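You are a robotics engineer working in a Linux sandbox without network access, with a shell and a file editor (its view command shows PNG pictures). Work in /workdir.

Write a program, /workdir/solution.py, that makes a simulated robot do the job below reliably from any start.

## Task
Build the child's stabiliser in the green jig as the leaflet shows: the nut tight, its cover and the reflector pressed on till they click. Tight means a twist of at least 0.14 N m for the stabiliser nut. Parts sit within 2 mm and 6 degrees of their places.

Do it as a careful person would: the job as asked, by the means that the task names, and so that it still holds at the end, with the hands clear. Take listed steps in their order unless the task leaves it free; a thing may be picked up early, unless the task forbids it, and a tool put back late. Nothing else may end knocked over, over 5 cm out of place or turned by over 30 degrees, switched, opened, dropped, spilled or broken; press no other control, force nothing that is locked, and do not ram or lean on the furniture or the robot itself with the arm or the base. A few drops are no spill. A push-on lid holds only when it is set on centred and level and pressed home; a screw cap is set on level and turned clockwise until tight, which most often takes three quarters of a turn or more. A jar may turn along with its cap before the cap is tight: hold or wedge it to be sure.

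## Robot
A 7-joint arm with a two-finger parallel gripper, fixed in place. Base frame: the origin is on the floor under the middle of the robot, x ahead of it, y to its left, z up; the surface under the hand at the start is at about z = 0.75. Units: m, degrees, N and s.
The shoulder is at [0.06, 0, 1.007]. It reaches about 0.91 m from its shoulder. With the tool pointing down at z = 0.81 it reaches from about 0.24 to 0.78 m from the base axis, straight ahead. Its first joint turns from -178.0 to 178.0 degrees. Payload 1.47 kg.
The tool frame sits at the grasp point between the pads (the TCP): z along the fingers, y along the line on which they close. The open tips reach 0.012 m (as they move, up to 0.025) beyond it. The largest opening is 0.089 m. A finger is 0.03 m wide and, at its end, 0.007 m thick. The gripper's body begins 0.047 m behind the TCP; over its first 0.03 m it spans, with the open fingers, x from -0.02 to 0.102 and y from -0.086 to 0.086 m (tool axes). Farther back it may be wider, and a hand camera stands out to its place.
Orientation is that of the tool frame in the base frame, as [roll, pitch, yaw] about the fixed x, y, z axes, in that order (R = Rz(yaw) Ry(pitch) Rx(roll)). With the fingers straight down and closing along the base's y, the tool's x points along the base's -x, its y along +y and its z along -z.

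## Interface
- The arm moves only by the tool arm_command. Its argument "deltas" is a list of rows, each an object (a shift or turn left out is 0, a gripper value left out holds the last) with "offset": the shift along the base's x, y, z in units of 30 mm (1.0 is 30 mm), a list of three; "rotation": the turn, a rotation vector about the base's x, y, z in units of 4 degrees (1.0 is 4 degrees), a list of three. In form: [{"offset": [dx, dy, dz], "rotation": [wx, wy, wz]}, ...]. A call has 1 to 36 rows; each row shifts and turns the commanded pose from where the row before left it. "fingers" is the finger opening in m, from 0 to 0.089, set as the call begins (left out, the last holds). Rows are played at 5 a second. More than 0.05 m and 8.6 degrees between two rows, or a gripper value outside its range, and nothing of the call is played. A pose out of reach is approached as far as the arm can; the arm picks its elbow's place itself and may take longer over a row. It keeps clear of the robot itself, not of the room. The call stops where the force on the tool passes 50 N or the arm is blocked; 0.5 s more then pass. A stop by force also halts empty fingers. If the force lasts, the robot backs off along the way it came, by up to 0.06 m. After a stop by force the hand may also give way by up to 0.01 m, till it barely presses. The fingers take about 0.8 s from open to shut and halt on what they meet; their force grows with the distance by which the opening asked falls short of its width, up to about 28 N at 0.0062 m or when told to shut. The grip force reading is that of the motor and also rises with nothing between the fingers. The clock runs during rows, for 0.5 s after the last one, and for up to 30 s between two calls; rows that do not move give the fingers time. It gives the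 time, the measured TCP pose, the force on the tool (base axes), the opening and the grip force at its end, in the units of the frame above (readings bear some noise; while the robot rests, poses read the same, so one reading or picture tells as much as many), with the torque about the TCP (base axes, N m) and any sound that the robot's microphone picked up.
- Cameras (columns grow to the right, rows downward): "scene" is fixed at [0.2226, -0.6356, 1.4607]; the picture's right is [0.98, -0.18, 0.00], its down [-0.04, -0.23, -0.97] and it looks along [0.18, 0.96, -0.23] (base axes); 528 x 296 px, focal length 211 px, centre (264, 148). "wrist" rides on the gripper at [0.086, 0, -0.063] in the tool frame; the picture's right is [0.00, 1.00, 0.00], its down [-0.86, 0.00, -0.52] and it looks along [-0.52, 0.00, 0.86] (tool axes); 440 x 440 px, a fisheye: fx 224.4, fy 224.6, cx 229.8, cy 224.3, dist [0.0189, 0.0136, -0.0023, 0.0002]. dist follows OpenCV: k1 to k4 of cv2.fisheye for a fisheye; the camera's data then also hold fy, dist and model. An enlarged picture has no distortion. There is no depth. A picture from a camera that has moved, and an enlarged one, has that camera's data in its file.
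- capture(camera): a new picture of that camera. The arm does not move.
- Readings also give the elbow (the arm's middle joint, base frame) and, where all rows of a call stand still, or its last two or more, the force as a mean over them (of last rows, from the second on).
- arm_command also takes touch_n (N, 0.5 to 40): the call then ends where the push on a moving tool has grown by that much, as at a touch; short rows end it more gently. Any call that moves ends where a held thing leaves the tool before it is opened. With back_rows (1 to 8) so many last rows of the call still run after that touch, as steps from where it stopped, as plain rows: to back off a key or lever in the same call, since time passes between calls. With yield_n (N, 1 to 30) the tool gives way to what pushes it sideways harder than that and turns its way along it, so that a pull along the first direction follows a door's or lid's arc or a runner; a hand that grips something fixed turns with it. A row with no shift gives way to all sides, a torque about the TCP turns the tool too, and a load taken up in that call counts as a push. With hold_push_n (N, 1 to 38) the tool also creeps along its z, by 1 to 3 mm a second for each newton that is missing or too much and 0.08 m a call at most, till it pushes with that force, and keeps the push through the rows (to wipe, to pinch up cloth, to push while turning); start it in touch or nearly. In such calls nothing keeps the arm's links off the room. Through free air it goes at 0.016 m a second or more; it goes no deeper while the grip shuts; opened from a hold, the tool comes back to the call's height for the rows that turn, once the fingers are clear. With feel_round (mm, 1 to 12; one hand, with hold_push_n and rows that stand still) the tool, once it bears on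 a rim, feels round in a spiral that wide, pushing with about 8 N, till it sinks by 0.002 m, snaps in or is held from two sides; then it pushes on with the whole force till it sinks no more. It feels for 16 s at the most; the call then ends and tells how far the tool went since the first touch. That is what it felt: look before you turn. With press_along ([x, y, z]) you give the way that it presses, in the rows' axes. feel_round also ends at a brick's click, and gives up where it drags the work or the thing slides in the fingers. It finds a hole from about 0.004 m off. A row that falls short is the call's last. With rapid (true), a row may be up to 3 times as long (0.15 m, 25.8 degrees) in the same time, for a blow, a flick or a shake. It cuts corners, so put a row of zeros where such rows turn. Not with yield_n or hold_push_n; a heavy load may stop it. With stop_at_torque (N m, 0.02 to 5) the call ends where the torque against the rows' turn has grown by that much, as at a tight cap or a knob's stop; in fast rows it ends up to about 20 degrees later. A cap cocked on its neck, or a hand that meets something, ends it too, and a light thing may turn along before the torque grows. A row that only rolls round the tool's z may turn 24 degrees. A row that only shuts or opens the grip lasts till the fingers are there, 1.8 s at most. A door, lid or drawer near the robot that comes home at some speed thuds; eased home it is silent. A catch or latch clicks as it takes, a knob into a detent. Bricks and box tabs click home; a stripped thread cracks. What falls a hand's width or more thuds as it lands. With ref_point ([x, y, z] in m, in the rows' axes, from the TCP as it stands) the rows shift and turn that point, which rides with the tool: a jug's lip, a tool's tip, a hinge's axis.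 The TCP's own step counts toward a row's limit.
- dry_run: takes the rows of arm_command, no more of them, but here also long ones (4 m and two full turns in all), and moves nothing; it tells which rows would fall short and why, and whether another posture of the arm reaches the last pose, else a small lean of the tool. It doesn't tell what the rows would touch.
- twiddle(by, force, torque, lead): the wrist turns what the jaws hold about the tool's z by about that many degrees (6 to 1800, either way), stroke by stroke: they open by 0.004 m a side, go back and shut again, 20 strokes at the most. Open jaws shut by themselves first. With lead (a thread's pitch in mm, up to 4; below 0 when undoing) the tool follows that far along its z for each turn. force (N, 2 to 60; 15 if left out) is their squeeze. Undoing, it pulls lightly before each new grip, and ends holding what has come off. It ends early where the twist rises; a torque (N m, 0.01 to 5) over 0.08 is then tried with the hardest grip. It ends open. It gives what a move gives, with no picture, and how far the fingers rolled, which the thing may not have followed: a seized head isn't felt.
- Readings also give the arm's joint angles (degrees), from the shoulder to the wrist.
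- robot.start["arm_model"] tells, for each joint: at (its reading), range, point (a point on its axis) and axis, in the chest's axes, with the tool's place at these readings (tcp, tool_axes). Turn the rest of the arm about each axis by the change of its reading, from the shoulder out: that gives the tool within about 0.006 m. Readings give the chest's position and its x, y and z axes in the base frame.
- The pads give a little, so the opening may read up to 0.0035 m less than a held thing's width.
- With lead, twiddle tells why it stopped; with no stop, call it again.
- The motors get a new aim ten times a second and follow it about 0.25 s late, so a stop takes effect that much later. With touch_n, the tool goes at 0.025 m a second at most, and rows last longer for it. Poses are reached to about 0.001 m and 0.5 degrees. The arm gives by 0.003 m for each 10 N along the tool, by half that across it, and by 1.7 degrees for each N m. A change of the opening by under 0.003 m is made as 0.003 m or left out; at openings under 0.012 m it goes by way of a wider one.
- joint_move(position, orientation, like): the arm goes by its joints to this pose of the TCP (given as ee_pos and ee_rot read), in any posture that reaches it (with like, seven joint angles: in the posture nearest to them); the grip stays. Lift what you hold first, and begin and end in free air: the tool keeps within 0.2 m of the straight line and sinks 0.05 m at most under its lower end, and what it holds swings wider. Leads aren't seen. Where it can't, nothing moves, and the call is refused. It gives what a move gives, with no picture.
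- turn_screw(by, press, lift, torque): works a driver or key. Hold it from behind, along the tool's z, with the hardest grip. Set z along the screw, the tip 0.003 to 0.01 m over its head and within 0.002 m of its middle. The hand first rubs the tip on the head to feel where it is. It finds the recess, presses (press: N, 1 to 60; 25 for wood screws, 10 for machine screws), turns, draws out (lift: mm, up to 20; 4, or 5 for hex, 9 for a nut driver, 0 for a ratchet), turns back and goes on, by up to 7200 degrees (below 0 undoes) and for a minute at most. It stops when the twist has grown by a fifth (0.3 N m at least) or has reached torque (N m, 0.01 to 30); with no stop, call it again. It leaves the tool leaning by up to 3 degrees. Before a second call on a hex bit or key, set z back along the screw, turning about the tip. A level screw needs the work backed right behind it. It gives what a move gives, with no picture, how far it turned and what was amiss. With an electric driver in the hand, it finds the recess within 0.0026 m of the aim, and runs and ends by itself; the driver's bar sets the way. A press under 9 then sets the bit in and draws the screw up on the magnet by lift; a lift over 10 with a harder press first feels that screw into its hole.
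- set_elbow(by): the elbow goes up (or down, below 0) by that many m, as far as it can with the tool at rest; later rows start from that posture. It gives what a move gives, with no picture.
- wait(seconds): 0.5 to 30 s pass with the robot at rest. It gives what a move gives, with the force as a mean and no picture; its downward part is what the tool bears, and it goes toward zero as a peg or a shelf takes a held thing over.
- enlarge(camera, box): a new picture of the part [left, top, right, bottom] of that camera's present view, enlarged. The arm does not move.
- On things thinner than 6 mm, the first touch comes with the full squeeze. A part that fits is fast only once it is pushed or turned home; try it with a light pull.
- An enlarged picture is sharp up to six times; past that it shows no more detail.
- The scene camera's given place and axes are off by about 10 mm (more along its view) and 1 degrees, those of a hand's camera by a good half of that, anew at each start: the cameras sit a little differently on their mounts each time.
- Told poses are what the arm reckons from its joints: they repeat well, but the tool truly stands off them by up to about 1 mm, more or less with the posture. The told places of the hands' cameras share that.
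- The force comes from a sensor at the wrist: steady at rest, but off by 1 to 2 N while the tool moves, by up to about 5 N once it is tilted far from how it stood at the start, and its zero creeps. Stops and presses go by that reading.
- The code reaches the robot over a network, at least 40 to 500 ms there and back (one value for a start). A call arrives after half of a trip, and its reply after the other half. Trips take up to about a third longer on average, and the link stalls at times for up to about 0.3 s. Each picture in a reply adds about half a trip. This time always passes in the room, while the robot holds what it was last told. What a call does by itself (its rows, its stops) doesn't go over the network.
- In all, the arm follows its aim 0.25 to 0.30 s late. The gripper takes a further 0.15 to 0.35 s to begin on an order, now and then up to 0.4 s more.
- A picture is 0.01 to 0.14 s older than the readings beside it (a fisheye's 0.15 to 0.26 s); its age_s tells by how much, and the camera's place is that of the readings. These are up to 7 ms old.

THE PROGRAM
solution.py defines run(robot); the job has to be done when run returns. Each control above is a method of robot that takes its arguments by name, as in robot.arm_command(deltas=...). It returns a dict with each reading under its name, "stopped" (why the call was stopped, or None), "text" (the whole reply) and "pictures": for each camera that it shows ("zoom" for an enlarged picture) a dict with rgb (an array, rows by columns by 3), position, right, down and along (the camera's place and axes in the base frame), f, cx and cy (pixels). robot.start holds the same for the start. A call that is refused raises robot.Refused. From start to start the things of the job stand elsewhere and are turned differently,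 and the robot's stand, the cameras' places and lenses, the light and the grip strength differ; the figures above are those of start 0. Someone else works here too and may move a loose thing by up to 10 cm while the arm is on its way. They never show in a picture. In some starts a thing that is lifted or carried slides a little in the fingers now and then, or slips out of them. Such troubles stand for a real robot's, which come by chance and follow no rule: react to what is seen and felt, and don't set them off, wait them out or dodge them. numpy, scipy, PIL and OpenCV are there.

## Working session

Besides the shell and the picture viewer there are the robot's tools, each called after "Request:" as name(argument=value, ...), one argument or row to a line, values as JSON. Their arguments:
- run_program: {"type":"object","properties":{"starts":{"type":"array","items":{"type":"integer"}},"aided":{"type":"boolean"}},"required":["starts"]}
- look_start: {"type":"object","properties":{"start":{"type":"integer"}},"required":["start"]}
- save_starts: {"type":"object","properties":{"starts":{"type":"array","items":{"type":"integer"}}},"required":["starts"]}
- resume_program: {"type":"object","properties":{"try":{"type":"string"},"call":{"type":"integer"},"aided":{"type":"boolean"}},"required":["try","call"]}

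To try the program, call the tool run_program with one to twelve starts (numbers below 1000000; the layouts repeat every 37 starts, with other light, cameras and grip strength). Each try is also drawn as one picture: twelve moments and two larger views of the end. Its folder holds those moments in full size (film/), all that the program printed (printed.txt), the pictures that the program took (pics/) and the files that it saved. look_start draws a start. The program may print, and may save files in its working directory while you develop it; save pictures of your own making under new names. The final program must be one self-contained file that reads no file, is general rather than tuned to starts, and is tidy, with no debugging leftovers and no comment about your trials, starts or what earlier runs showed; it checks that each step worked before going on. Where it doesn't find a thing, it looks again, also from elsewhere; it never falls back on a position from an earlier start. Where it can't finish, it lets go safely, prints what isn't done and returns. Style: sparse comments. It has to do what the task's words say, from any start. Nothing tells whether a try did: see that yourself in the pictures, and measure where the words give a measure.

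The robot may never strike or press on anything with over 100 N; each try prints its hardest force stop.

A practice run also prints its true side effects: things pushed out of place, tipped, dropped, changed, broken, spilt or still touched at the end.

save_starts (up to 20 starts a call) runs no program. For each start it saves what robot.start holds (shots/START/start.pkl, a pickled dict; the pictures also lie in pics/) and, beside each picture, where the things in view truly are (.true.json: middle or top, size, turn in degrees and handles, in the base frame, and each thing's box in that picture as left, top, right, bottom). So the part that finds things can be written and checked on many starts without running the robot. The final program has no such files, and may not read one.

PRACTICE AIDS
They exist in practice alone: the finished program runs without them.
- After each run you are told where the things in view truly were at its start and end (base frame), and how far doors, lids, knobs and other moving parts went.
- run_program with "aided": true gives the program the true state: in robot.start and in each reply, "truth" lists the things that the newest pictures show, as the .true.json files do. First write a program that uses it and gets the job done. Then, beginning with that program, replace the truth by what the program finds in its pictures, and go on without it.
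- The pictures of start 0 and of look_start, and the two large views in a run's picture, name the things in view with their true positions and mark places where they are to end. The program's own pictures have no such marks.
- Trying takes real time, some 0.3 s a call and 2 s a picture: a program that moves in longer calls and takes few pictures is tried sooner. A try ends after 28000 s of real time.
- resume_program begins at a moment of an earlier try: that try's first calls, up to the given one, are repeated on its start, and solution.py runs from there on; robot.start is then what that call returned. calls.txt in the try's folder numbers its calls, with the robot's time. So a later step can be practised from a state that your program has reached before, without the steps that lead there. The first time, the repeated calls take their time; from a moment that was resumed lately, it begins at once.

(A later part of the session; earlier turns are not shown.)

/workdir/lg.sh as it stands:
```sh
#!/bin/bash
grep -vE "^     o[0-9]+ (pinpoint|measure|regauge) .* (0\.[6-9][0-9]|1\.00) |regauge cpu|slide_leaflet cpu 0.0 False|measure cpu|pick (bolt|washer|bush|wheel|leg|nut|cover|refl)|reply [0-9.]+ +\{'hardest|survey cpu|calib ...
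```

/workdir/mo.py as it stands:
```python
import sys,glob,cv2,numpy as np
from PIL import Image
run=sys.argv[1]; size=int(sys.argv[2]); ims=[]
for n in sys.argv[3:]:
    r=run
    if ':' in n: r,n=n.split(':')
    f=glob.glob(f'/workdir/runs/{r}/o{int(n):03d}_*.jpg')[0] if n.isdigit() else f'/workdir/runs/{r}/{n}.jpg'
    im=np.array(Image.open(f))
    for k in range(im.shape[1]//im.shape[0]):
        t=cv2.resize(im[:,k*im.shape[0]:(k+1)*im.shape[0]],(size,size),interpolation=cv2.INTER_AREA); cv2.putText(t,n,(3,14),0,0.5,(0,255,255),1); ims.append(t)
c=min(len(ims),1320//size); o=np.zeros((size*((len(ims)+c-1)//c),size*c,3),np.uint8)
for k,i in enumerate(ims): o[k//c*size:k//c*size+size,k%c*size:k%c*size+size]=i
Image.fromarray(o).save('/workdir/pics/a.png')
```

```bash
cd /workdir; cp -r src src_080; ./lg.sh 080_start162 150 | sed -n '/STEP leg/,$p' | grep -v "plan_pick.*None" | head -64
```

```text
STEP leg t=431.8 s6
 o053 best_of leg 0.69 [204. 20.4 20.3] lean 0 moved [0.6 0.2 -0.2]
 o054 best_of leg 0.71 [204. 20.4 20.3] lean 0 moved [0.4 0.1 -0.2]
 plan_pick cpu 0.1 leg angles [134. 0. 0.] gap 40 room 4.7 pad [0. -0. 15.9]
 o056 support leg 0.73 [204.1 20.2 20.9] lean 0 moved [0. 0. -0.1]
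[454s] insert leg
 push 4 foot [-0.1 1. 58.] F [0.1 0. 0.8] gap 25.9
 o060 find_on_axis leg 0.83 [-0.6 0.7 59.9] lean 1 moved [0.6 0. -2.5]
STEP third washer t=475.6 s7
 o061 best_of washer 1.00 [340.3 -62.2 19.8] lean 0 moved [0. 0. 0.2]
 o062 best_of washer 1.00 [340.2 -62.1 19.8] lean 0 moved [-0. 0.1 0.2]
 plan_pick cpu 0.1 washer angles [90. 0. 0.] gap 39 room 7.7 pad [0. -0. 20.4]
 o064 support washer 0.84 [340. -62.4 20.3] lean 0 moved [0. -0. -0.]
[493s] insert third washer
 o068 find_on_axis washer 0.83 [-0.4 -0.3 62.1] lean 0 moved [0. 0. 0.1]
STEP nut t=515.3 s8
 o069 best_of nut 1.00 [-127.1 -62.7 0.1] lean 0 moved [0.1 -0.1 -0.1]
 o070 best_of nut 1.00 [-127.1 -62.7 0.1] lean 0 moved [0.1 -0.1 -0.1]
 plan_pick cpu 0.1 nut angles [135. 0. 0.] gap 31 room 8.0 pad [0. -0. 21.1]
 o072 support nut 0.87 [-127.1 -62.9 0.4] lean 0 moved [0. -0.1 -0.]
[531s] insert nut
 push 4 foot [-0.2 0.4 73.6] F [0. 0. 0.7] gap 17.3
 o076 find_on_axis nut 0.93 [-0.2 0. 73.3] lean 0 moved [0.2 -0.1 -0.2]
 reply 619.4 {'fingers rolled': 1190.0, 'strokes': 7} 
 o077 find_on_axis nut 0.99 [0.1 0.3 68.7] lean 0 moved [-0.3 0. 0.5]
 reply 727.2 the grip shut on nothing {'fingers rolled': 962.0, 'strokes': 8} 
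 o078 find_on_axis nut 0.50 [0.6 0.1 77.4] lean 0 moved [0.1 -0.2 -0.1]
 o079 find_on_axis nut 0.19 [0.7 -0.1 65.9] lean 0 moved [0. 0.1 0.6]
 o080 find_on_axis nut 0.21 [0.4 1.2 64.2] lean 0 moved [0.4 -0.5 -0.1]
 o081 check_assembly nut 0.17 [-4.1 -0.1 76.] lean 37 moved [0.2 0.1 -0.5]
[754s] seek nut
 o082 LOCATE nut guess [0.1 0.3 35.] 0.40 [-24.8 -11.9 63.4] lean 64
 o083 LOCATE nut guess [51.7 -58.3 0.] 0.34 [50.3 -70.3 32.8] lean 73
 o084 find_pose nut 0.66 [1.5 -51.1 53.5] lean 15 moved [-0. 0.1 -0.]
 o085 LOCATE nut guess [9.5 -51.5 42.2] 0.67 [2.3 -51.9 57.6] lean 16
 o086 best_of nut 0.78 [1.2 -51.4 53.7] lean 16 moved [0.1 0.1 -0.1]
 plan_pick cpu 0.0 nut angles [85. 10. 0.] gap 31 room 8.0 pad [9. -0. 21.7]
 o088 support nut 0.78 [1.3 -51.2 53.3] lean 16 moved [0. 0.1 -0.]
 TROUBLE in pick the nut is not in the fingers s9
[859s] seek nut
 o089 find_pose nut 0.45 [0.2 -48.7 54.6] lean 37 moved [0.4 0.6 0.3]
 o090 LOCATE nut guess [-4.7 -49.1 42.2] 0.49 [1.3 -50.5 58.1] lean 40
 o091 LOCATE nut guess [48.8 -50.7 0.] 0.29 [45.4 -67.1 41.8] lean 68
 o092 LOCATE nut guess [40.2 -3.4 35.] 0.53 [29.2 -10.2 52.5] lean 82
 o093 best_of nut 0.00 [26.7 -8.4 51.8] lean 82 moved [0. 0. 0.]
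 o094 best_of nut 0.29 [37.4 -8.2 35.] lean 0 moved [0.1 0.4 0.]
 o095 best_of nut 0.26 [42.7 -13.5 44.6] lean 90 moved [-0.6 -0.6 -0.2]
 TROUBLE in measure the nut is not where it seemed to be s10
 TROUBLE in pick the nut is not where it seemed to be 
[966s] seek nut
 o096 LOCATE nut guess [42. -7.1 35.] 0.56 [31.5 -10.7 43.1] lean 78
 o097 best_of nut 0.17 [28.6 -9.1 42.3] lean 78 moved [0. -0.2 0.]
 o098 best_of nut 0.32 [37.1 -8.2 35.] lean 0 moved [-0.4 -0.1 -0.1]
 o099 best_of nut 0.27 [34.3 -14.5 44.6] lean 90 moved [-0.8 -0. -0.2]
 TROUBLE in measure the nut is not where it seemed to be s11
 TROUBLE in pick the nut is not where it seemed to be 
[1000s] seek nut
 o100 LOCATE nut guess [33.8 -8.6 35.] 0.18 [35.3 -4.3 46.9] lean 70
 o101 LOCATE nut guess [-9. -36.5 35.] 0.39 [-0.9 -50. 54.9] lean 47
 o102 LOCATE nut guess [-45.8 4.3 42.2] 0.25 [-33.8 -5.4 38.8] lean 89
 o103 LOCATE nut guess [37.7 -45.9 0.] 0.35 [49.8 -47. 18.5] lean 76
 o104 LOCATE nut guess [55. -14.1 8.] 0.28 [31.8 -8.3 39.3] lean 85
 o105 LOCATE nut guess [-21.9 1.9 35.] 0.33 [-28.3 -9.3 59.4] lean 73
 o106 LOCATE nut guess [469.6 6.7 0.] 0.00
```

```bash
cd /workdir && ./lg.sh 080_start160 130 | sed -n '/STEP cover/,$p' | grep -vE "plan_pick.*None|best_of|support|POSTURE|push 3|seek|put_down|find_pose|OOR|ELBOW" | head -60
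```

```text
STEP cover t=920.4 s10
 plan_pick cpu 0.1 cover angles [120. 0. 0.] gap 40 room 8.0 pad [0. -0. 17.9]
[940s] insert cover
 reply 944.1 stopped in row 7: the held thing left the tool; the commanded pose is now the measured one {} 
 TROUBLE in insert the move ended early s11
 o089 LOCATE cover guess [-185.9 34.1 0.] 0.55 [-181.3 36.7 9.1] lean 180
 plan_pick cpu 0.5 cover angles [10. 60. 0.] gap 40 room 8.0 pad [-10. 0. 18.3]
 o091 pinpoint cover 0.59 [-181.9 36.7 17.2] lean 180 moved [-0.8 -0.1 0.4]
 plan_rest cpu 0.1 [-206.8 -8.8 15.3] lean 100 tool [140. -20. 0.]
 o093 LOCATE cover guess [-186. -10.1 0.] 0.60 [-184.7 -9.9 8.5] lean 180
 plan_pick cpu 0.5 cover angles [10. 60. 0.] gap 40 room 8.0 pad [-10. -0. 20.]
 plan_rest cpu 0.1 [-181.7 -11.9 15.3] lean 100 tool [-10. -20. 0.]
 o097 LOCATE cover guess [-200.3 -27. 0.] 0.65 [-200.9 -27.6 8.7] lean 180
 plan_pick cpu 0.6 cover angles [10. 60. 0.] gap 40 room 8.0 pad [-10. -0. 18.6]
 plan_rest cpu 0.1 [-202.8 -27.2 15.3] lean 100 tool [17. -20. -0.]
 o101 LOCATE cover guess [-212.4 -49.7 0.] 0.62 [-214.5 -49. 8.7] lean 180
 plan_pick cpu 0.7 cover angles [-0. 60. 0.] gap 40 room 8.0 pad [-10. -0. 18.5]
 plan_rest cpu 0.1 [-232.4 -30.1 15.3] lean 100 tool [102. -20. 0.]
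 o105 LOCATE cover guess [-208.9 -42.8 0.] 0.61 [-210.5 -41.6 8.8] lean 180
 plan_pick cpu 0.6 cover angles [-0. 60. 0.] gap 40 room 8.0 pad [-10. -0. 18.7]
 o107 pinpoint cover 0.27 [-209.2 -42.9 17.5] lean 180 moved [-0.3 -0. 0.2]
 o109 pinpoint cover 0.33 [-210.7 -41.9 25.3] lean 178 moved [1.6 -0.2 -0.3]
 o110 pinpoint cover 0.00 [-214.9 -45.3 17.9] lean 180 moved [-0. -0.1 -0.]
 TROUBLE in pick the cover is no longer where it was s12
 o114 LOCATE cover guess [-155.4 28.6 0.] 0.59 [-157.3 27. 8.6] lean 180
 plan_pick cpu 0.7 cover angles [-0. 60. 0.] gap 40 room 8.0 pad [-10. -0. 18.7]
 plan_rest cpu 0.2 [-188.8 -16.7 15.3] lean 100 tool [133. -20. 0.]
 o118 LOCATE cover guess [-165.3 -13.3 0.] 0.63 [-164.8 -15.5 8.9] lean 180
 plan_pick cpu 0.5 cover angles [-0. 60. 0.] gap 40 room 8.0 pad [-10. -0. 23.8]
 plan_rest cpu 1.1 [-189. -25.7 12.9] lean 90 tool [133. -30. 0.]
 o122 LOCATE cover guess [-181.6 -26.4 0.] 0.49 [-184.2 -26.4 12.7] lean 93
 o123 LOCATE cover guess [30.5 48.5 0.] 0.00
 o124 LOCATE cover guess [-21.5 -24.8 35.3] 0.00
 plan_pick cpu 0.1 cover angles [-48. 60. 0.] gap 40 room 8.0 pad [-9. 0. 13.1]
 o126 pinpoint cover 0.30 [-177. -26.8 13.9] lean 93 moved [0.8 0.4 -0.6]
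 plan_rest cpu 0.1 [-184.7 -26. 6.2] lean 29 tool [-45. -4. -0.]
 o128 LOCATE cover guess [-184.6 -25.4 0.] 0.61 [-184.3 -25.9 8.5] lean 180
 plan_pick cpu 0.8 cover angles [-30. 60. 0.] gap 40 room 8.0 pad [-10. 0. 18.8]
 plan_rest cpu 0.1 [-190.1 -22. 15.3] lean 100 tool [-18. -20. -0.]
 o132 LOCATE cover guess [-209.7 -34.5 0.] 0.61 [-211.9 -34.4 8.6] lean 180
 plan_pick cpu 0.8 cover angles [-20. 60. 0.] gap 40 room 8.0 pad [-10. 0. 19.3]
 plan_rest cpu 0.1 [-216.7 -32. 15.3] lean 100 tool [-25. -20. -0.]
 o136 LOCATE cover guess [-238.6 -43.6 0.] 0.58 [-239.7 -41.3 8.9] lean 180
 plan_pick cpu 0.5 cover angles [160. 60. 0.] gap 40 room 8.0 pad [-10. -0. 18.2]
 plan_rest cpu 0.1 [-242.4 -37.7 15.3] lean 100 tool [153. -20. -0.]
 o140 LOCATE cover guess [-223.6 -30.3 0.] 0.63 [-220. -26.4 8.9] lean 180
 plan_pick cpu 1.2 cover angles [-30. 60. 0.] gap 40 room 8.0 pad [-10. -0. 18.3]
 plan_rest cpu 0.1 [-225.4 -23.7 15.3] lean 100 tool [-30. -20. -0.]
 o144 LOCATE cover guess [-248.9 -29.8 0.] 0.60 [-248.1 -29.5 8.8] lean 180
 plan_pick cpu 0.6 cover angles [130. 60. 0.] gap 40 room 8.0 pad [-10. -0. 23.8]
 plan_rest cpu 1.3 [-243. -35.8 12.9] lean 90 tool [140. -30. -0.]
 o148 LOCATE cover guess [-235.5 -33.4 0.] 0.46 [-237.7 -35.4 11.9] lean 93
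 o149 LOCATE cover guess [-26.3 -25.1 35.3] 0.01 [-20.1 -25.7 38.] lean 175
 o150 LOCATE cover guess [13.3 -24.9 35.3] 0.06 [23.1 -38.7 49.7] lean 101
 o151 LOCATE cover guess [340.2 109.1 0.] 0.00
END 0
```

```bash
cd /workdir && python3 mo.py 080_start162 330 76 77 78 79 80 84 end; grep -n -A1 -B1 "^619\|^727\|^728\|^73[0-9]\|^62[0-9]" runs/080_start162/joints.txt | cut -c1-110 | head; awk '$2>555 && $2<745' runs/080_start162/calls.txt | tr '\n' ';'
```

```text
77-546.9 76 52.5 27.1 4.2 94.8 -2.2 58.4 -48.0 364.8 570.3 946.6
78:623.9 77 58.6 27.7 -3.1 95.5 1.5 56.7 104.6 443.8 421.8 936.5
79-729.9 78 44.2 28.5 13.8 95.5 -7.1 57.2 31.5 463.9 527.7 934.6
80:735.3 79 46.5 21.5 11.8 96.2 -5.3 63.0 48.9 458.4 491.3 990.2
81:738.7 79 76.4 54.2 -2.3 50.0 -22.9 93.2 126.1 344.5 543.6 989.8
82-741.6 79 60.7 22.9 0.3 93.4 0.1 63.9 140.3 355.9 422.2 990.7
290 555.5 s arm_command;291 619.4 s twiddle;292 620.8 s arm_command;293 623.9 s arm_command;294 623.9 s enlarge;295 625.5 s arm_command;296 631.3 s arm_command;297 633.5 s arm_command;298 635.1 s arm_command;299 727.2 s twiddle;300 728.7 s arm_command;301 729.9 s arm_command;302 729.9 s enlarge;303 732.2 s arm_command;304 735.3 s arm_command;305 735.3 s enlarge;306 738.7 s arm_command;307 738.8 s enlarge;308 741.6 s arm_command;309 741.6 s enlarge;310 743.1 s wait;
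```

View /workdir/pics/a.png

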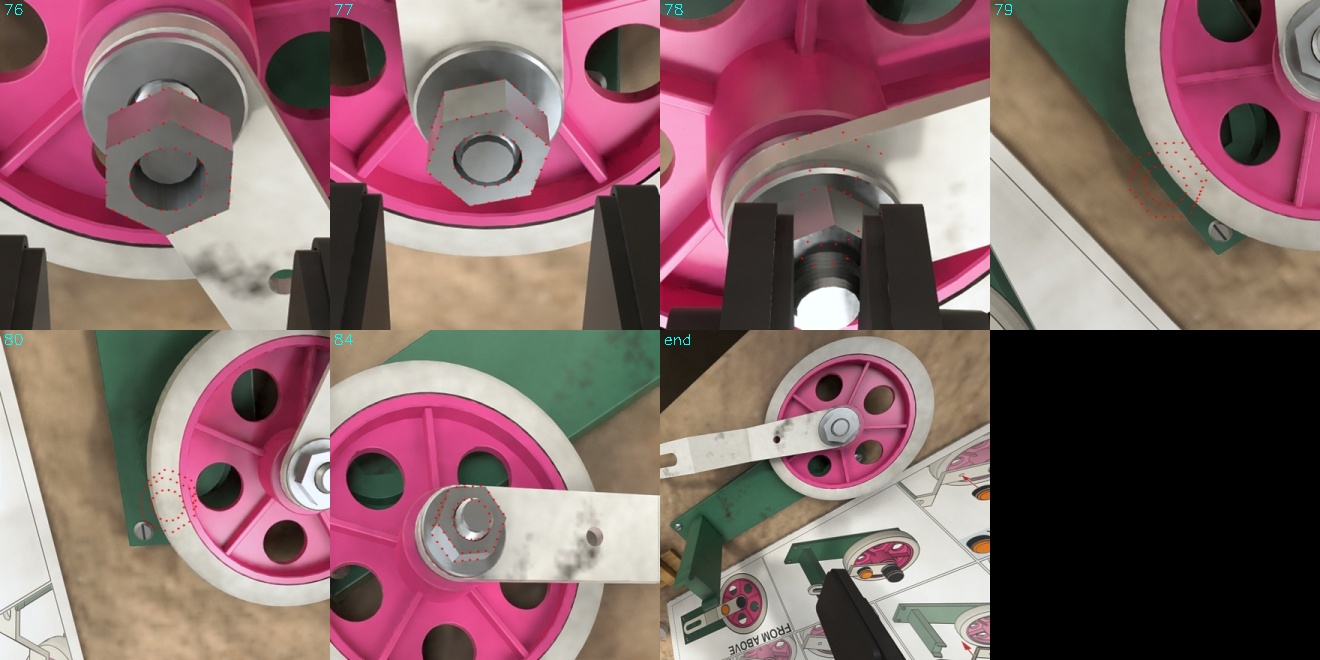

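```bash
cd /workdir && python3 mo.py 080_start160 260 93 122 125 126 127 148 end; ./lg.sh 080_start160 150 | sed -n '/o122 LOC/,/o128 LOC/p' | head -20; grep -E "o12[2-7]" runs/080_start160/log.txt | cut -c1-120; grep -n -A14 "^def cover_shape\|^class Cover\|^COVER" src/c_units.py | head -60
```

```text
 o122 LOCATE cover guess [-181.6 -26.4 0.] 0.49 [-184.2 -26.4 12.7] lean 93
 POSTURE False [24. -35. 50. 147. 29. 31. 2.] [-26. 31. 48.]
 POSTURE False [-10. 47. 68. 99. -46. 68. -17.] [0. 54. -46.]
 o123 LOCATE cover guess [30.5 48.5 0.] 0.00
 o124 LOCATE cover guess [-21.5 -24.8 35.3] 0.00
 o125 best_of cover 0.68 [-175.1 -27.2 13.] lean 93 moved [0.2 0.1 0.1]
 plan_pick cpu 0.1 cover angles [-48. 60. 0.] gap 40 room 8.0 pad [-9. 0. 13.1]
 o126 pinpoint cover 0.30 [-177. -26.8 13.9] lean 93 moved [0.8 0.4 -0.6]
 o127 support cover 0.56 [-177. -26.7 14.] lean 93 moved [0. -0.1 -0.]
[1686s] put_down
 plan_rest cpu 0.1 [-184.7 -26. 6.2] lean 29 tool [-45. -4. -0.]
 push 3 foot [-185.3 -26.5 7.1] F [0.8 -0.5 0.8] gap 24.4
[1698s] seek cover
 o128 LOCATE cover guess [-184.6 -25.4 0.] 0.61 [-184.3 -25.9 8.5] lean 180
     o122 LOCATE cover guess [-181.6  -26.4    0. ] 0.49 [-184.2  -26.4   12.7] lean 93
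     o123 LOCATE cover guess [30.5 48.5  0. ] 0.00
     o124 LOCATE cover guess [-21.5 -24.8  35.3] 0.00
     o125 best_of cover 0.68 [-175.1  -27.2   13. ] lean 93 moved [0.2 0.1 0.1]
     o126 pinpoint cover 0.30 [-177.   -26.8   13.9] lean 93 moved [ 0.8  0.4 -0.6]
     o127 support cover 0.56 [-177.   -26.7   14. ] lean 93 moved [ 0.  -0.1 -0. ]
31:def cover_shape(eye):
32-    return np.vstack([circles(eye, (11.95, 15.2, 180), (12.75, 0.4, 0)), flanks(12.85, 1, 13, eye)])
33-
34-
35-def reflector_shape(eye):
36-    return circles(eye, (8.92, 15, 90), (10.62, 12.1, 32), (11.5, 11.65, 0), (11.5, 5.05, 0))
37-
38-
39-# The leg's frame lies under its bolt hole, with x towards the slot.
40-LEG_BEND = [(0, 0), (65, 0), (99, 36), (152, 36)]
41-REFLECTOR_HOLE = 42.0
42-
43-
44-def leg_shape(eye):
45-    edges = [ring(5.35, 4, 32), ring(2.8, 4, 16, x=REFLECTOR_HOLE), ring(12.9, 4, 24, 90, 270), ring(12.9, 40, 24, -90, 90, 152)]
--
110:COVER = Kind("cover", ["black", "steel"], cover_shape, 0.7, 26, (0, 0, 9), 2, [(12.9, 0, 15), (1, 15, 18)], bore=(10.5, 14))
111-REFLECTOR = Kind("reflector", ["orange", "black", "steel"], reflector_shape, 0.7, 23, (0, 0, 10), 6,
112-                 [(2.6, 0, 5), (11.5, 5, 12.2), (9.5, 12.2, 14.8)],
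113-                 rims=[(2.5, 0), (11.5, 5.05), (11.5, 11.65), (10.62, 12.1), (8.92, 15)])
114-
115-
116-class Part:
117-    def __init__(self, kind, frame, fallen=False):
118-        self.kind, self.frame, self.fallen = kind, frame, fallen
119-
120-    @property
121-    def middle(self):
122-        return self.frame(self.kind.middle)
123-
124-    def points(self):
```

View /workdir/pics/a.png

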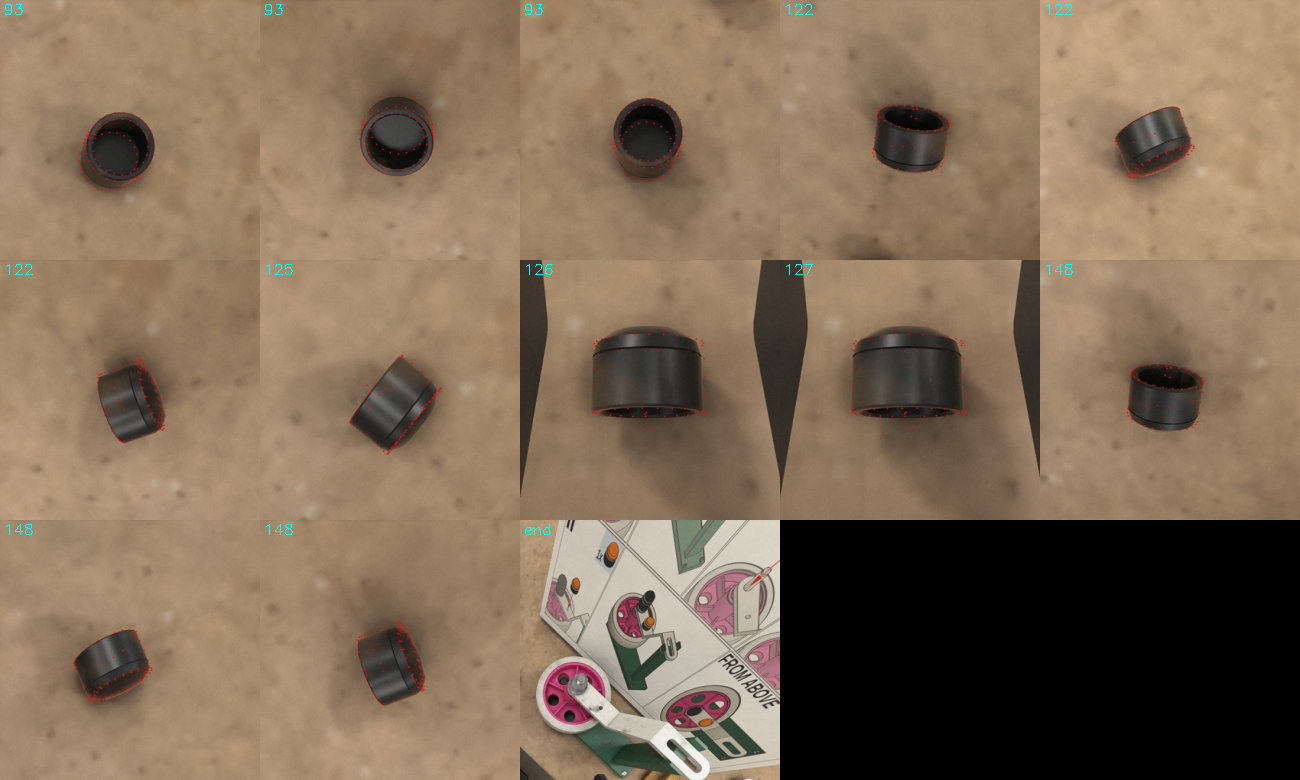

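```bash
cd /workdir && cat src/c_units.py
```

```text
# ---------------------------------------------------------------- the parts

# A part's frame lies at the foot of its axis.
def bolt_shape(eye):
    head = hexagon(16.9, 6.4)
    head = head[~Box((-5, 5), (-5, 5), (6.4, 65)).hides(eye, head[:, :3])]
    return np.vstack([head, circles(eye, (4.0, 65, 90), (4.85, 64.1, 0)), flanks(4.9, 42, 62, eye)])


def washer_shape(eye):
    """The chamfers can be told from the rims only from the side."""
    if eye[2] > 0.93 * norm(eye):
        return circles(eye, (12.4, 2.3, 90), (5.5, 2.3, 90))
    return circles(eye, (12.0, 2.5, 90), (12.47, 1.9, 30), (12.47, 0.35, 0), (5.72, 2.5, 90), (5.33, 2.1, 150), (5.33, 0.35, 180))


def bush_shape(eye):
    rims = circles(eye, (5.28, 33.4, 135), (5.86, 34, 90), (7.1, 34, 90), (7.55, 33.5, 45), (7.55, 0.45, 0))
    return np.vstack([rims, flanks(7.5, 8, 32, eye)])


def wheel_shape(eye):
    rim = ring(46.95, 21.0, 96)
    return np.vstack([ring(7.8, 32.8), ring(14.7, 33.0), rim[~Box((-14, 14), (-14, 14), (0, 33)).hides(eye, rim[:, :3])]])


def nut_shape(eye):
    return np.vstack([hexagon(16.9, 8.4), facing(hexagon(16.9, 0), eye), ring(5.3, 8.4, 32)])


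def cover_shape(eye):
    return np.vstack([circles(eye, (11.95, 15.2, 180), (12.75, 0.4, 0)), flanks(12.85, 1, 13, eye)])


def reflector_shape(eye):
    return circles(eye, (8.92, 15, 90), (10.62, 12.1, 32), (11.5, 11.65, 0), (11.5, 5.05, 0))


# The leg's frame lies under its bolt hole, with x towards the slot.
LEG_BEND = [(0, 0), (65, 0), (99, 36), (152, 36)]
REFLECTOR_HOLE = 42.0


def leg_shape(eye):
    edges = [ring(5.35, 4, 32), ring(2.8, 4, 16, x=REFLECTOR_HOLE), ring(12.9, 4, 24, 90, 270), ring(12.9, 40, 24, -90, 90, 152)]
    for (x0, z0), (x1, z1) in zip(LEG_BEND, LEG_BEND[1:]):
        edges += [line((x0, y, z0 + 4), (x1, y, z1 + 4), 16) for y in (-12.9, 12.9)]
    return np.vstack(edges)


LEG_BOXES = [Box((-13, 66), (-13, 13), (0, 4)), Box((97, 165), (-13, 13), (36, 40)),
             Box((0, 50), (-13, 13), (0, 4), Frame((65, 0, 0), turn(0, -46.6, 0)))]
LEG_REST = [Box((-8, 152), (-22, 22), (-20, -12)), Box((8, 32), (-22, 22), (-12, 0)), Box((122, 150), (-22, 22), (-12, 36))]
PEG_BOARD = [Box((-25, 25), (-25, 25), (-20, -10)), Box((-3, 3), (-3, 3), (-10, 4))]


class Kind:
    """A sort of part, made of drums or boxes; a period of 60 makes the first drum a hexagon. The fingers
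    close to width round the point grip, and their lowest corner stays above low. It counts as seen when
    a picture shows the share bar of its outline."""

    def __init__(self, name, stuffs, from_above, bar, width, grip, low, drums=(), boxes=(), bore=(0, 0), rims=(), period=0, two_way=False):
        self.name, self.stuffs, self.from_above, self.bar = name, stuffs, from_above, bar
        self.width, self.grip, self.low = width, vec(*grip), low
        self.drums, self.slabs, self.bore, self.period, self.two_way = drums, boxes, bore, period, two_way
        self.boxes = list(boxes) + [Box((-r, r), (-r, r), z) for r, *z in drums]
        self.body = np.vstack([box.skin() for box in boxes] + [drum(*size) for size in drums])
        self.middle = (self.body.min(0) + self.body.max(0)) / 2
        self.size = np.ptp(self.body, axis=0).max() / 2
        self.round = drums[period == 60:]
        edges = [ring(r, z, min(int(4 * r), 90)) for r, z in rims or [(r, z) for r, *ends in self.round for z in ends]]
        edges += [ring(bore[0], z, int(4 * bore[0])) for z in (0, bore[1])]
        if period == 60:
            radius, _, top = drums[0]
            edges += [hexagon(radius * 3 ** 0.5, z)[::2] for z in (0, top)]
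            edges += [line(corner, corner + UP * top, 4) for corner in ring(radius, 0, 6)[:, :3]]
        if boxes:
            edges += [from_above(None), from_above(None) - (0, 0, 4, 0, 0, 0)]
        self.edges = np.vstack(edges)

    def contains(self, points):
        r, z = np.hypot(points[..., 0], points[..., 1]), points[..., 2]
        inside = [(r < radius - (0.2, 1.4)[(radius, low, high) not in self.round]) & (z > low - 0.01) & (z < high + 0.01)
                  for radius, low, high in self.drums] + [box.distance(points) < -0.2 for box in self.slabs]
        return np.any(inside, 0) & ~((r < self.bore[0] + 0.1) & (z < self.bore[1] + 0.1))

    def outline(self, eye):
        """All the edges that the eye sees."""
        edges = np.vstack([self.edges] + [flanks(r, low, high, eye, int((high - low) / 2)) for r, low, high in self.round])
        way = (eye - self.middle) / norm(eye - self.middle)
        return edges[~self.contains(edges[:, None, :3] + np.geomspace(0.7, 2 * self.size, 16)[:, None] * way).any(1)]

    def shape(self, eye):
        """From above, only the edges that show best."""
        away = eye - self.grip
        return self.from_above(eye) if away[2] > 0.3 * norm(away) else self.outline(eye)


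BOLT = Kind("bolt", ["steel", "tinted"], bolt_shape, 0.6, 10, (0, 0, 52), 34, [(9.8, 0, 6.4), (5, 6.4, 65)], period=60)
WASHER = Kind("washer", ["steel", "tinted"], washer_shape, 0.55, 25, (0, 0, 2.5), -2, [(12.5, 0, 2.5)], bore=(5.4, 2.5), two_way=True)
BUSH = Kind("bush", ["brass"], bush_shape, 0.55, 15, (0, 0, 24), 10, [(7.5, 0, 34)], bore=(5.3, 34), two_way=True)
WHEEL = Kind("wheel", ["pink"], wheel_shape, 0.55, 30, (0, 0, 28), 21, [(58, 0, 21), (15, 21, 33)], bore=(7.8, 33))
# Between hub and rim the wheel is sunk.
RECESS, RECESS_FLOOR = 44.0, 13.8
WHEEL.body = np.vstack([WHEEL.body[norm(WHEEL.body[:, :2]) > RECESS], drum(15, RECESS_FLOOR, 33), ring(RECESS, 21, 120)[:, :3],
                        *(ring(r, RECESS_FLOOR, int(r))[:, :3] for r in (22, 30, 38))])
LEG = Kind("leg", ["steel"], leg_shape, 0.4, 26, (58, 0, 2), -7, boxes=LEG_BOXES, period=360)
LEG.body = np.vstack([LEG.body[LEG.body[:, 0] > 0], drum(13, 0, 4)])
NUT = Kind("nut", ["steel", "tinted"], nut_shape, 0.62, 17, (0, 0, 5.5), 1.6, [(9.8, 0, 8.4)], bore=(5.3, 8.4), period=60, two_way=True)
COVER = Kind("cover", ["black", "steel"], cover_shape, 0.7, 26, (0, 0, 9), 2, [(12.9, 0, 15), (1, 15, 18)], bore=(10.5, 14))
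REFLECTOR = Kind("reflector", ["orange", "black", "steel"], reflector_shape, 0.7, 23, (0, 0, 10), 6,
                 [(2.6, 0, 5), (11.5, 5, 12.2), (9.5, 12.2, 14.8)],
                 rims=[(2.5, 0), (11.5, 5.05), (11.5, 11.65), (10.62, 12.1), (8.92, 15)])


class Part:
    def __init__(self, kind, frame, fallen=False):
        self.kind, self.frame, self.fallen = kind, frame, fallen

    @property
    def middle(self):
        return self.frame(self.kind.middle)

    def points(self):
        return self.frame(self.kind.body)


def colours(view, bench_tint, boxes):
    """Maps of how well each pixel of an enlarged picture shows each stuff, and of what is in sight."""
    red, yellow, light = (tint - bench for tint, bench in zip(tints(view.smooth), bench_tint))
    grey = ramp(red + yellow, -0.13, -0.25) * ramp(red, -0.36, -0.27) * ramp(red, 0.05, -0.03)
    maps = {"steel": grey * ramp(light, -0.85, -0.45), "black": grey * ramp(light, -0.25, -0.5),
            "pink": ramp(red, 0.1, 0.25) * ramp(yellow, -0.2, -0.35), "orange": ramp(red, 0.02, 0.1) * ramp(yellow, 0.26, 0.4),
            "brass": ramp(yellow, 0.15, 0.35) * ramp(red, 0.4, 0.3), "dark": ramp(light, -0.7, -1.3),
            "tinted": ramp(yellow, -0.08, -0.16) * ramp(red, 0.4, 0.28) * ramp(red, -0.42, -0.33) * ramp(light, -0.9, -0.6),
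            "green": greenness(view),
            "bench": ramp(np.abs(red + yellow), 0.2, 0.1) * ramp(np.abs(red), 0.12, 0.07) * ramp(light, -1.1, -0.8)}
    maps.update({"no " + name: 1 - shade for name, shade in maps.items()})
    pixels = np.dstack(np.meshgrid(*[np.arange(2.0, size, 4) for size in view.rgb.shape[1::-1]]))
    in_sight = cv2.erode(view.shows(view.eye.p + view.ray(pixels) * 2000, boxes, 3.0).astype(np.float32), np.ones((3, 3)))
    return maps, cv2.resize(in_sight, view.rgb.shape[1::-1])


def rings(z, *radii):
    return np.vstack([ring(r, z, 10)[:, :3] for r in radii])


def bars(x0, x1, y, z0, z1=None):
    return np.vstack([line((x0, side, z0), (x1, side, z0 if z1 is None else z1), 6)[:, :3] for side in (-y, y)])


# The stuffs that show above the spot where a part stands; the leg's spot lies under its flat end.
MARKS = {
    BOLT: [("steel", rings(65, 2)), ("steel", rings(6.4, 7)), ("no steel", rings(6, 14)), ("no steel", rings(65, 9))],
    WASHER: [("steel", rings(2.5, 7.5, 10.5)), ("no steel", rings(2.5, 3.5)), ("no steel", rings(2.5, 15.5))],
    BUSH: [("brass", rings(34, 6.3)), ("dark", rings(34, 3)), ("no dark", rings(34, 6.8)), ("no brass", rings(34, 11))],
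    WHEEL: [("pink", rings(33, 11)), ("pink", rings(21, 44)), ("steel", rings(21, 52)), ("no pink", rings(21, 52))],
    LEG: [("steel", bars(-45, 15, 8, 4)), ("steel", bars(45, 110, 9, 40)), ("steel", bars(15, 49, 7, 4, 40)),
          ("no steel", bars(-50, 15, 18, 4)), ("no steel", bars(50, 110, 18, 40)),
          ("no steel", bars(66, 102, 1, 40)), ("no steel", rings(4, 2) - (50, 0, 0))],
    NUT: [("steel", rings(8.4, 7)), ("no steel", rings(8.4, 3)), ("no steel", rings(8.4, 12))],
    COVER: [("black", rings(16, 4, 9)), ("no black", rings(12, 17))],
    REFLECTOR: [("orange", rings(15, 3, 8)), ("no orange", rings(15, 13))],
}


# The leans at which a part stays on level ground.
RESTS = {BOLT: (0, 94), WASHER: (0,), BUSH: (0, 90), WHEEL: (0,), LEG: (), NUT: (0, 90), COVER: (0, 90, 180), REFLECTOR: (0, 29, 180)}


class Sight:
    """An enlarged picture sorted into stuffs."""

    def __init__(self, view, bench_tint, boxes):
        self.view = view
        self.maps, self.in_sight = colours(view, bench_tint, boxes)

    def read(self, stuff, points):
        """How much of the stuff shows at the points, and whether they are in sight."""
        pixels = self.view.project(points)
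        return self.view.sample(self.maps[stuff], pixels), self.view.sample(self.in_sight, pixels)

    def beside(self, known, margin):
        """A map of what is in sight and not among the known points."""
        image = self.in_sight.copy()
        radii = np.clip(margin * self.view.focal[0] / norm(known - self.view.eye.p), 1, 40).astype(int).tolist()
        for pixel, radius in zip(np.clip(self.view.project(known), -999, 999).astype(int).tolist(), radii):
            cv2.circle(image, pixel, radius, 0, -1)
        return image

    def evidence(self, kind, known):
        """A map that is 1 where the part's stuff shows, -1 on plain ground and 0 on known things."""
        free = self.beside(known, 4)
        own = np.max([self.maps[stuff] * (self.in_sight if stuff in ("pink", "orange") else free) for stuff in kind.stuffs], 0)
        plain = np.max([self.maps[stuff] for stuff in ("bench", "green", "pink") if stuff not in kind.stuffs], 0)
        return (own - plain * (1 - own) * self.in_sight).astype(np.float32)

    def likeness(self, marks, spots, R):
        score, sure = np.ones(len(spots)), np.ones(len(spots))
        for stuff, points in marks:
            shade, seen = self.read(stuff, spots[:, None] + points @ R.T)
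            score *= (shade * seen).sum(1) / (seen.sum(1) + 1e-6)
            sure = np.minimum(sure, ramp(seen.mean(1), 0.5, 0.9))
        return score, sure


def spot_parts(sights, kind, spots):
    """Scores and frames of the likeliest places of an upright part among the spots."""
    stuff, points = MARKS[kind][0]
    probe, headings, origin = (UP * 4, range(0, 360, 4), (-50, 0, 0)) if kind is LEG else (points[0], (0,), (0, 0, 0))
    hints = [sight.read(stuff, spots + probe) for sight in sights]
    near = spots[sum(shade * seen for shade, seen in hints) > 0.3 * sum(seen for _, seen in hints) + 0.1][:30000]
    found = []
    for heading in headings if len(near) else ():
        scores, sure = np.moveaxis([sight.likeness(MARKS[kind], near, turn(0, 0, heading)) for sight in sights], 1, 0)
        score = (scores * sure).sum(0) / np.maximum(sure.sum(0), 1)
        for _ in range(5):
            best = score.argmax()
            if score[best] > 0.15:
                found.append((score[best], upright(near[best], heading) * Frame(origin)))
            score[norm(near - near[best]) < 15] = 0
    return sorted(found, key=lambda find: -find[0])


def blobs(sight, kind, known, level):
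    """The places, at about that level, of patches that may be the part, and whether they are of its main stuff."""
    view, alike = sight.view, sight.evidence(kind, known) > 0.5
    for k, image in enumerate([alike & (sight.maps[stuff] > 0.5) for stuff in kind.stuffs] + [alike]):
        patches = cv2.morphologyEx(image.astype(np.uint8), cv2.MORPH_OPEN, np.ones((3, 3)))
        _, _, stats, middles = cv2.connectedComponentsWithStats(cv2.morphologyEx(patches, cv2.MORPH_CLOSE, np.ones((5, 5))))
        for (_, _, wide, high, area), way in zip(stats[1:], view.ray(middles[1:])):
            point = view.eye.p + way * (level - view.eye.p[2]) / way[2]
            scale = view.scale(point)
            if area / scale ** 2 > 5 * kind.size and max(wide, high) / scale < 2.7 * kind.size + 4:
                yield point, k == 0


def attitudes(kind):
    """The turns in which a part may have come to lie."""
    if kind is LEG:
        return np.array([turn(0, 0, yaw) @ turn(0, pitch, 0) @ turn(roll, 0, 0)
                         for yaw, pitch, roll in product(range(0, 360, 5), range(-28, 29, 7), (0, 18, -18, 90, -90, 180))])
    lowest = 0.5 if kind is WHEEL else -0.3 if kind is BOLT else -0.1 if kind.two_way else -1
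    leans = np.degrees(np.arccos(np.linspace(1, lowest, int(min(0.75 * kind.size ** 2, 600) * (1 - lowest)))))
    return np.array([turn(0, 0, 137.5 * k) @ turn(0, lean, 0) @ turn(0, 0, roll)
                     for k, lean in enumerate(leans) for roll in range(0, 60, 20 if kind is NUT else 60)])


def shader(sights, kind, known):
    """A function that tells how much points in space look like the part, in the mean of the views."""
    maps = [(sight.view, sight.evidence(kind, known)) for sight in sights]
    return lambda points: np.mean([view.sample(image, view.project(points[None])) for view, image in maps], 0)[0]


def rough_poses(shade, kind, guess, level):
    """For each patch of space near the guess that looks like the part in all views, the frames that fill it best."""
    step, reach = 1.2 + kind.size / 30, kind.size + 22
    corner = vec(*guess[:2] - reach - 2 * kind.size, level - 2 * kind.size)
    shape = ((vec(*guess[:2] + reach + 2 * kind.size, level + 120 + 2 * kind.size) - corner) / step).astype(int)
    cells = corner + step * np.indices(shape).reshape(3, -1).T
    inside = (np.abs(cells - vec(*guess[:2], level + 60)) < (reach + kind.size, reach + kind.size, 64)).all(1)
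    volume = np.full(len(cells), -1, np.float32)
    volume[inside] = np.concatenate([shade(chunk) for chunk in np.array_split(cells[inside], 40)])
    cells = cells[(volume > 0.55) & (norm((cells - guess)[:, :2]) < reach) & (cells[:, 2] > level)]
    strides, centre, turns = (shape[1] * shape[2], shape[2], 1), kind.body.mean(0), attitudes(kind)
    bodies = np.round((kind.body[::len(kind.body) // 60 + 1] - centre) @ turns.transpose(0, 2, 1) / step).astype(int) @ strides
    for _ in range(3):
        if len(cells) < 10:
            return
        crowd = cKDTree(cells).query_ball_point(cells, min(kind.size, 12), return_length=True)
        middle = cells[np.argmax(crowd * np.exp(-(2 * norm((cells - guess)[:, :2]) / reach) ** 2))]
        for _ in range(6):
            middle = cells[norm(cells - middle) < 1.3 * kind.size].mean(0)
        cells = cells[norm(cells - middle) > 1.2 * kind.size]
        places = middle + cube_of(kind.size / 4 - 3, step)
        indices = np.round((places - corner) / step).astype(int) @ strides
        fills = np.array([volume[indices[:, None] + body].mean(1) for body in bodies]) - norm(places - middle) / kind.size / 10
        yield [Frame(places[fills[k].argmax()] - turns[k] @ centre, turns[k]) for k in np.argsort(-fills.max(1))[:200]]


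def resting_poses(views, shade, kind, guess, boxes, floor):
    """For each way in which the part can rest on level ground, the frame near the guess that suits the views best."""
    spots = floor(guess + grid_of(kind.size / 2 + 22, 1.0))
    for lean in RESTS[kind]:
        turns = [turn(0, 0, yaw) @ turn(0, lean, 0) for yaw in (range(0, 360, 8) if lean % 180 else range(0, kind.period or 1, 8))]
        frames = [Frame(guess - R @ kind.middle * (1, 1, 0) - UP * (kind.body @ R[2]).min(), R) for R in turns]
        shifts = spots - guess
        fills = np.mean([shade(point + shifts) for frame in frames[::9] for point in frame(kind.body[::len(kind.body) // 20])], 0)
        shifts = shifts[fills > 0.6 * fills.max()]
        if len(shifts):
            yield rank(views, kind.outline, frames, shifts, boxes, 0.6, 0.3)[0]


def find_pose(sights, kind, guess, known, boxes, floor):
    """The frame of a part that lies anyhow near the guess, from several views, and the share of its outline found."""
    views, shade = [sight.view for sight in sights], shader(sights, kind, known)
    fits, spin = [(0.0, 0.0, None)], 15 * bool(kind.period)

    def lens_agrees(sight, frame):
        front = frame.local(sight.view.eye.p)[2] > 10
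        orange = sight.read("orange", frame(rings(14 if front else 5, 4, 8)))[0].mean()
        return orange if front else 1 - orange

    def judge(frame, slack, axes, bonus=1.0):
        frame, support = max((fit(views, kind.outline, frame, slack, reaches, boxes, axes)
                              for reaches in ((2.5, 1.5, 1.0, 0.6, 0.4), (0.8, 0.6, 0.5, 0.4))), key=lambda f: f[1])
        points = frame(kind.body)
        merit = (support - 0.25) * sum(len(view.outline(kind.outline, frame, boxes)) for view in views) * (0.6 + shade(points).mean())
        height = (points - floor(points))[:, 2].min()
        borne = ramp(height, -12, -5) * ramp(min(height, cKDTree(known).query(points)[0].min()), 35, 22)
        borne *= ramp(max(view.shows(points, boxes[:1]).mean() for view in views), 0.6, 0.9)
        if kind is REFLECTOR:
            merit *= 0.2 + np.mean([lens_agrees(sight, frame) for sight in sights])
        fits.append((merit * bonus * borne, support * borne, frame))

    for frame in resting_poses(views, shade, kind, guess, boxes, floor):
        judge(frame, (3, 3, 0.15, 0, 0, 8 * bool(kind.period or frame.lean % 180 > 1)), np.eye(3), 1.25)
        judge(frame, (3, 3, 3, 10, 10, spin), frame.R)
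    for frames in rough_poses(shade, kind, guess, floor(guess - 1000)[2]):
        if max(fits, key=lambda f: f[0])[1] > 0.65:
            break
        face_up, face_down = [], []
        for frame in rank(views, kind.outline, frames, cube_of(6, 1.2), boxes, 0.8, 0.3):
            tried = face_down if frame.lean > 110 else face_up
            if len(tried) < 8 and all(norm(turn_of(frame.R @ other.R.T)) > 12 if kind is LEG else frame.R[:, 2] @ other.R[:, 2] < 0.985
                                      for other in tried):
                tried.append(frame)
                judge(frame, (3, 3, 3, 10, 10, spin), frame.R)
    _, support, frame = max(fits, key=lambda f: f[0])
    if support and kind.two_way and frame.lean > 90:
        frame = frame * Frame(2 * kind.middle, turn(0, 180, 0))
    if support > 0.3 and frame.lean < 45:
        refined = fit(views, kind.shape, frame, (1, 1, 1, 4, 4, spin / 5), (0.8, 0.5, 0.3), boxes, frame.R)
        frame, support = max((frame, support), refined, key=lambda f: f[1])
    return frame, support and support * ramp(np.percentile(shade(frame(0.8 * kind.body + 0.2 * kind.middle)), 85), -0.1, 0.3)
```

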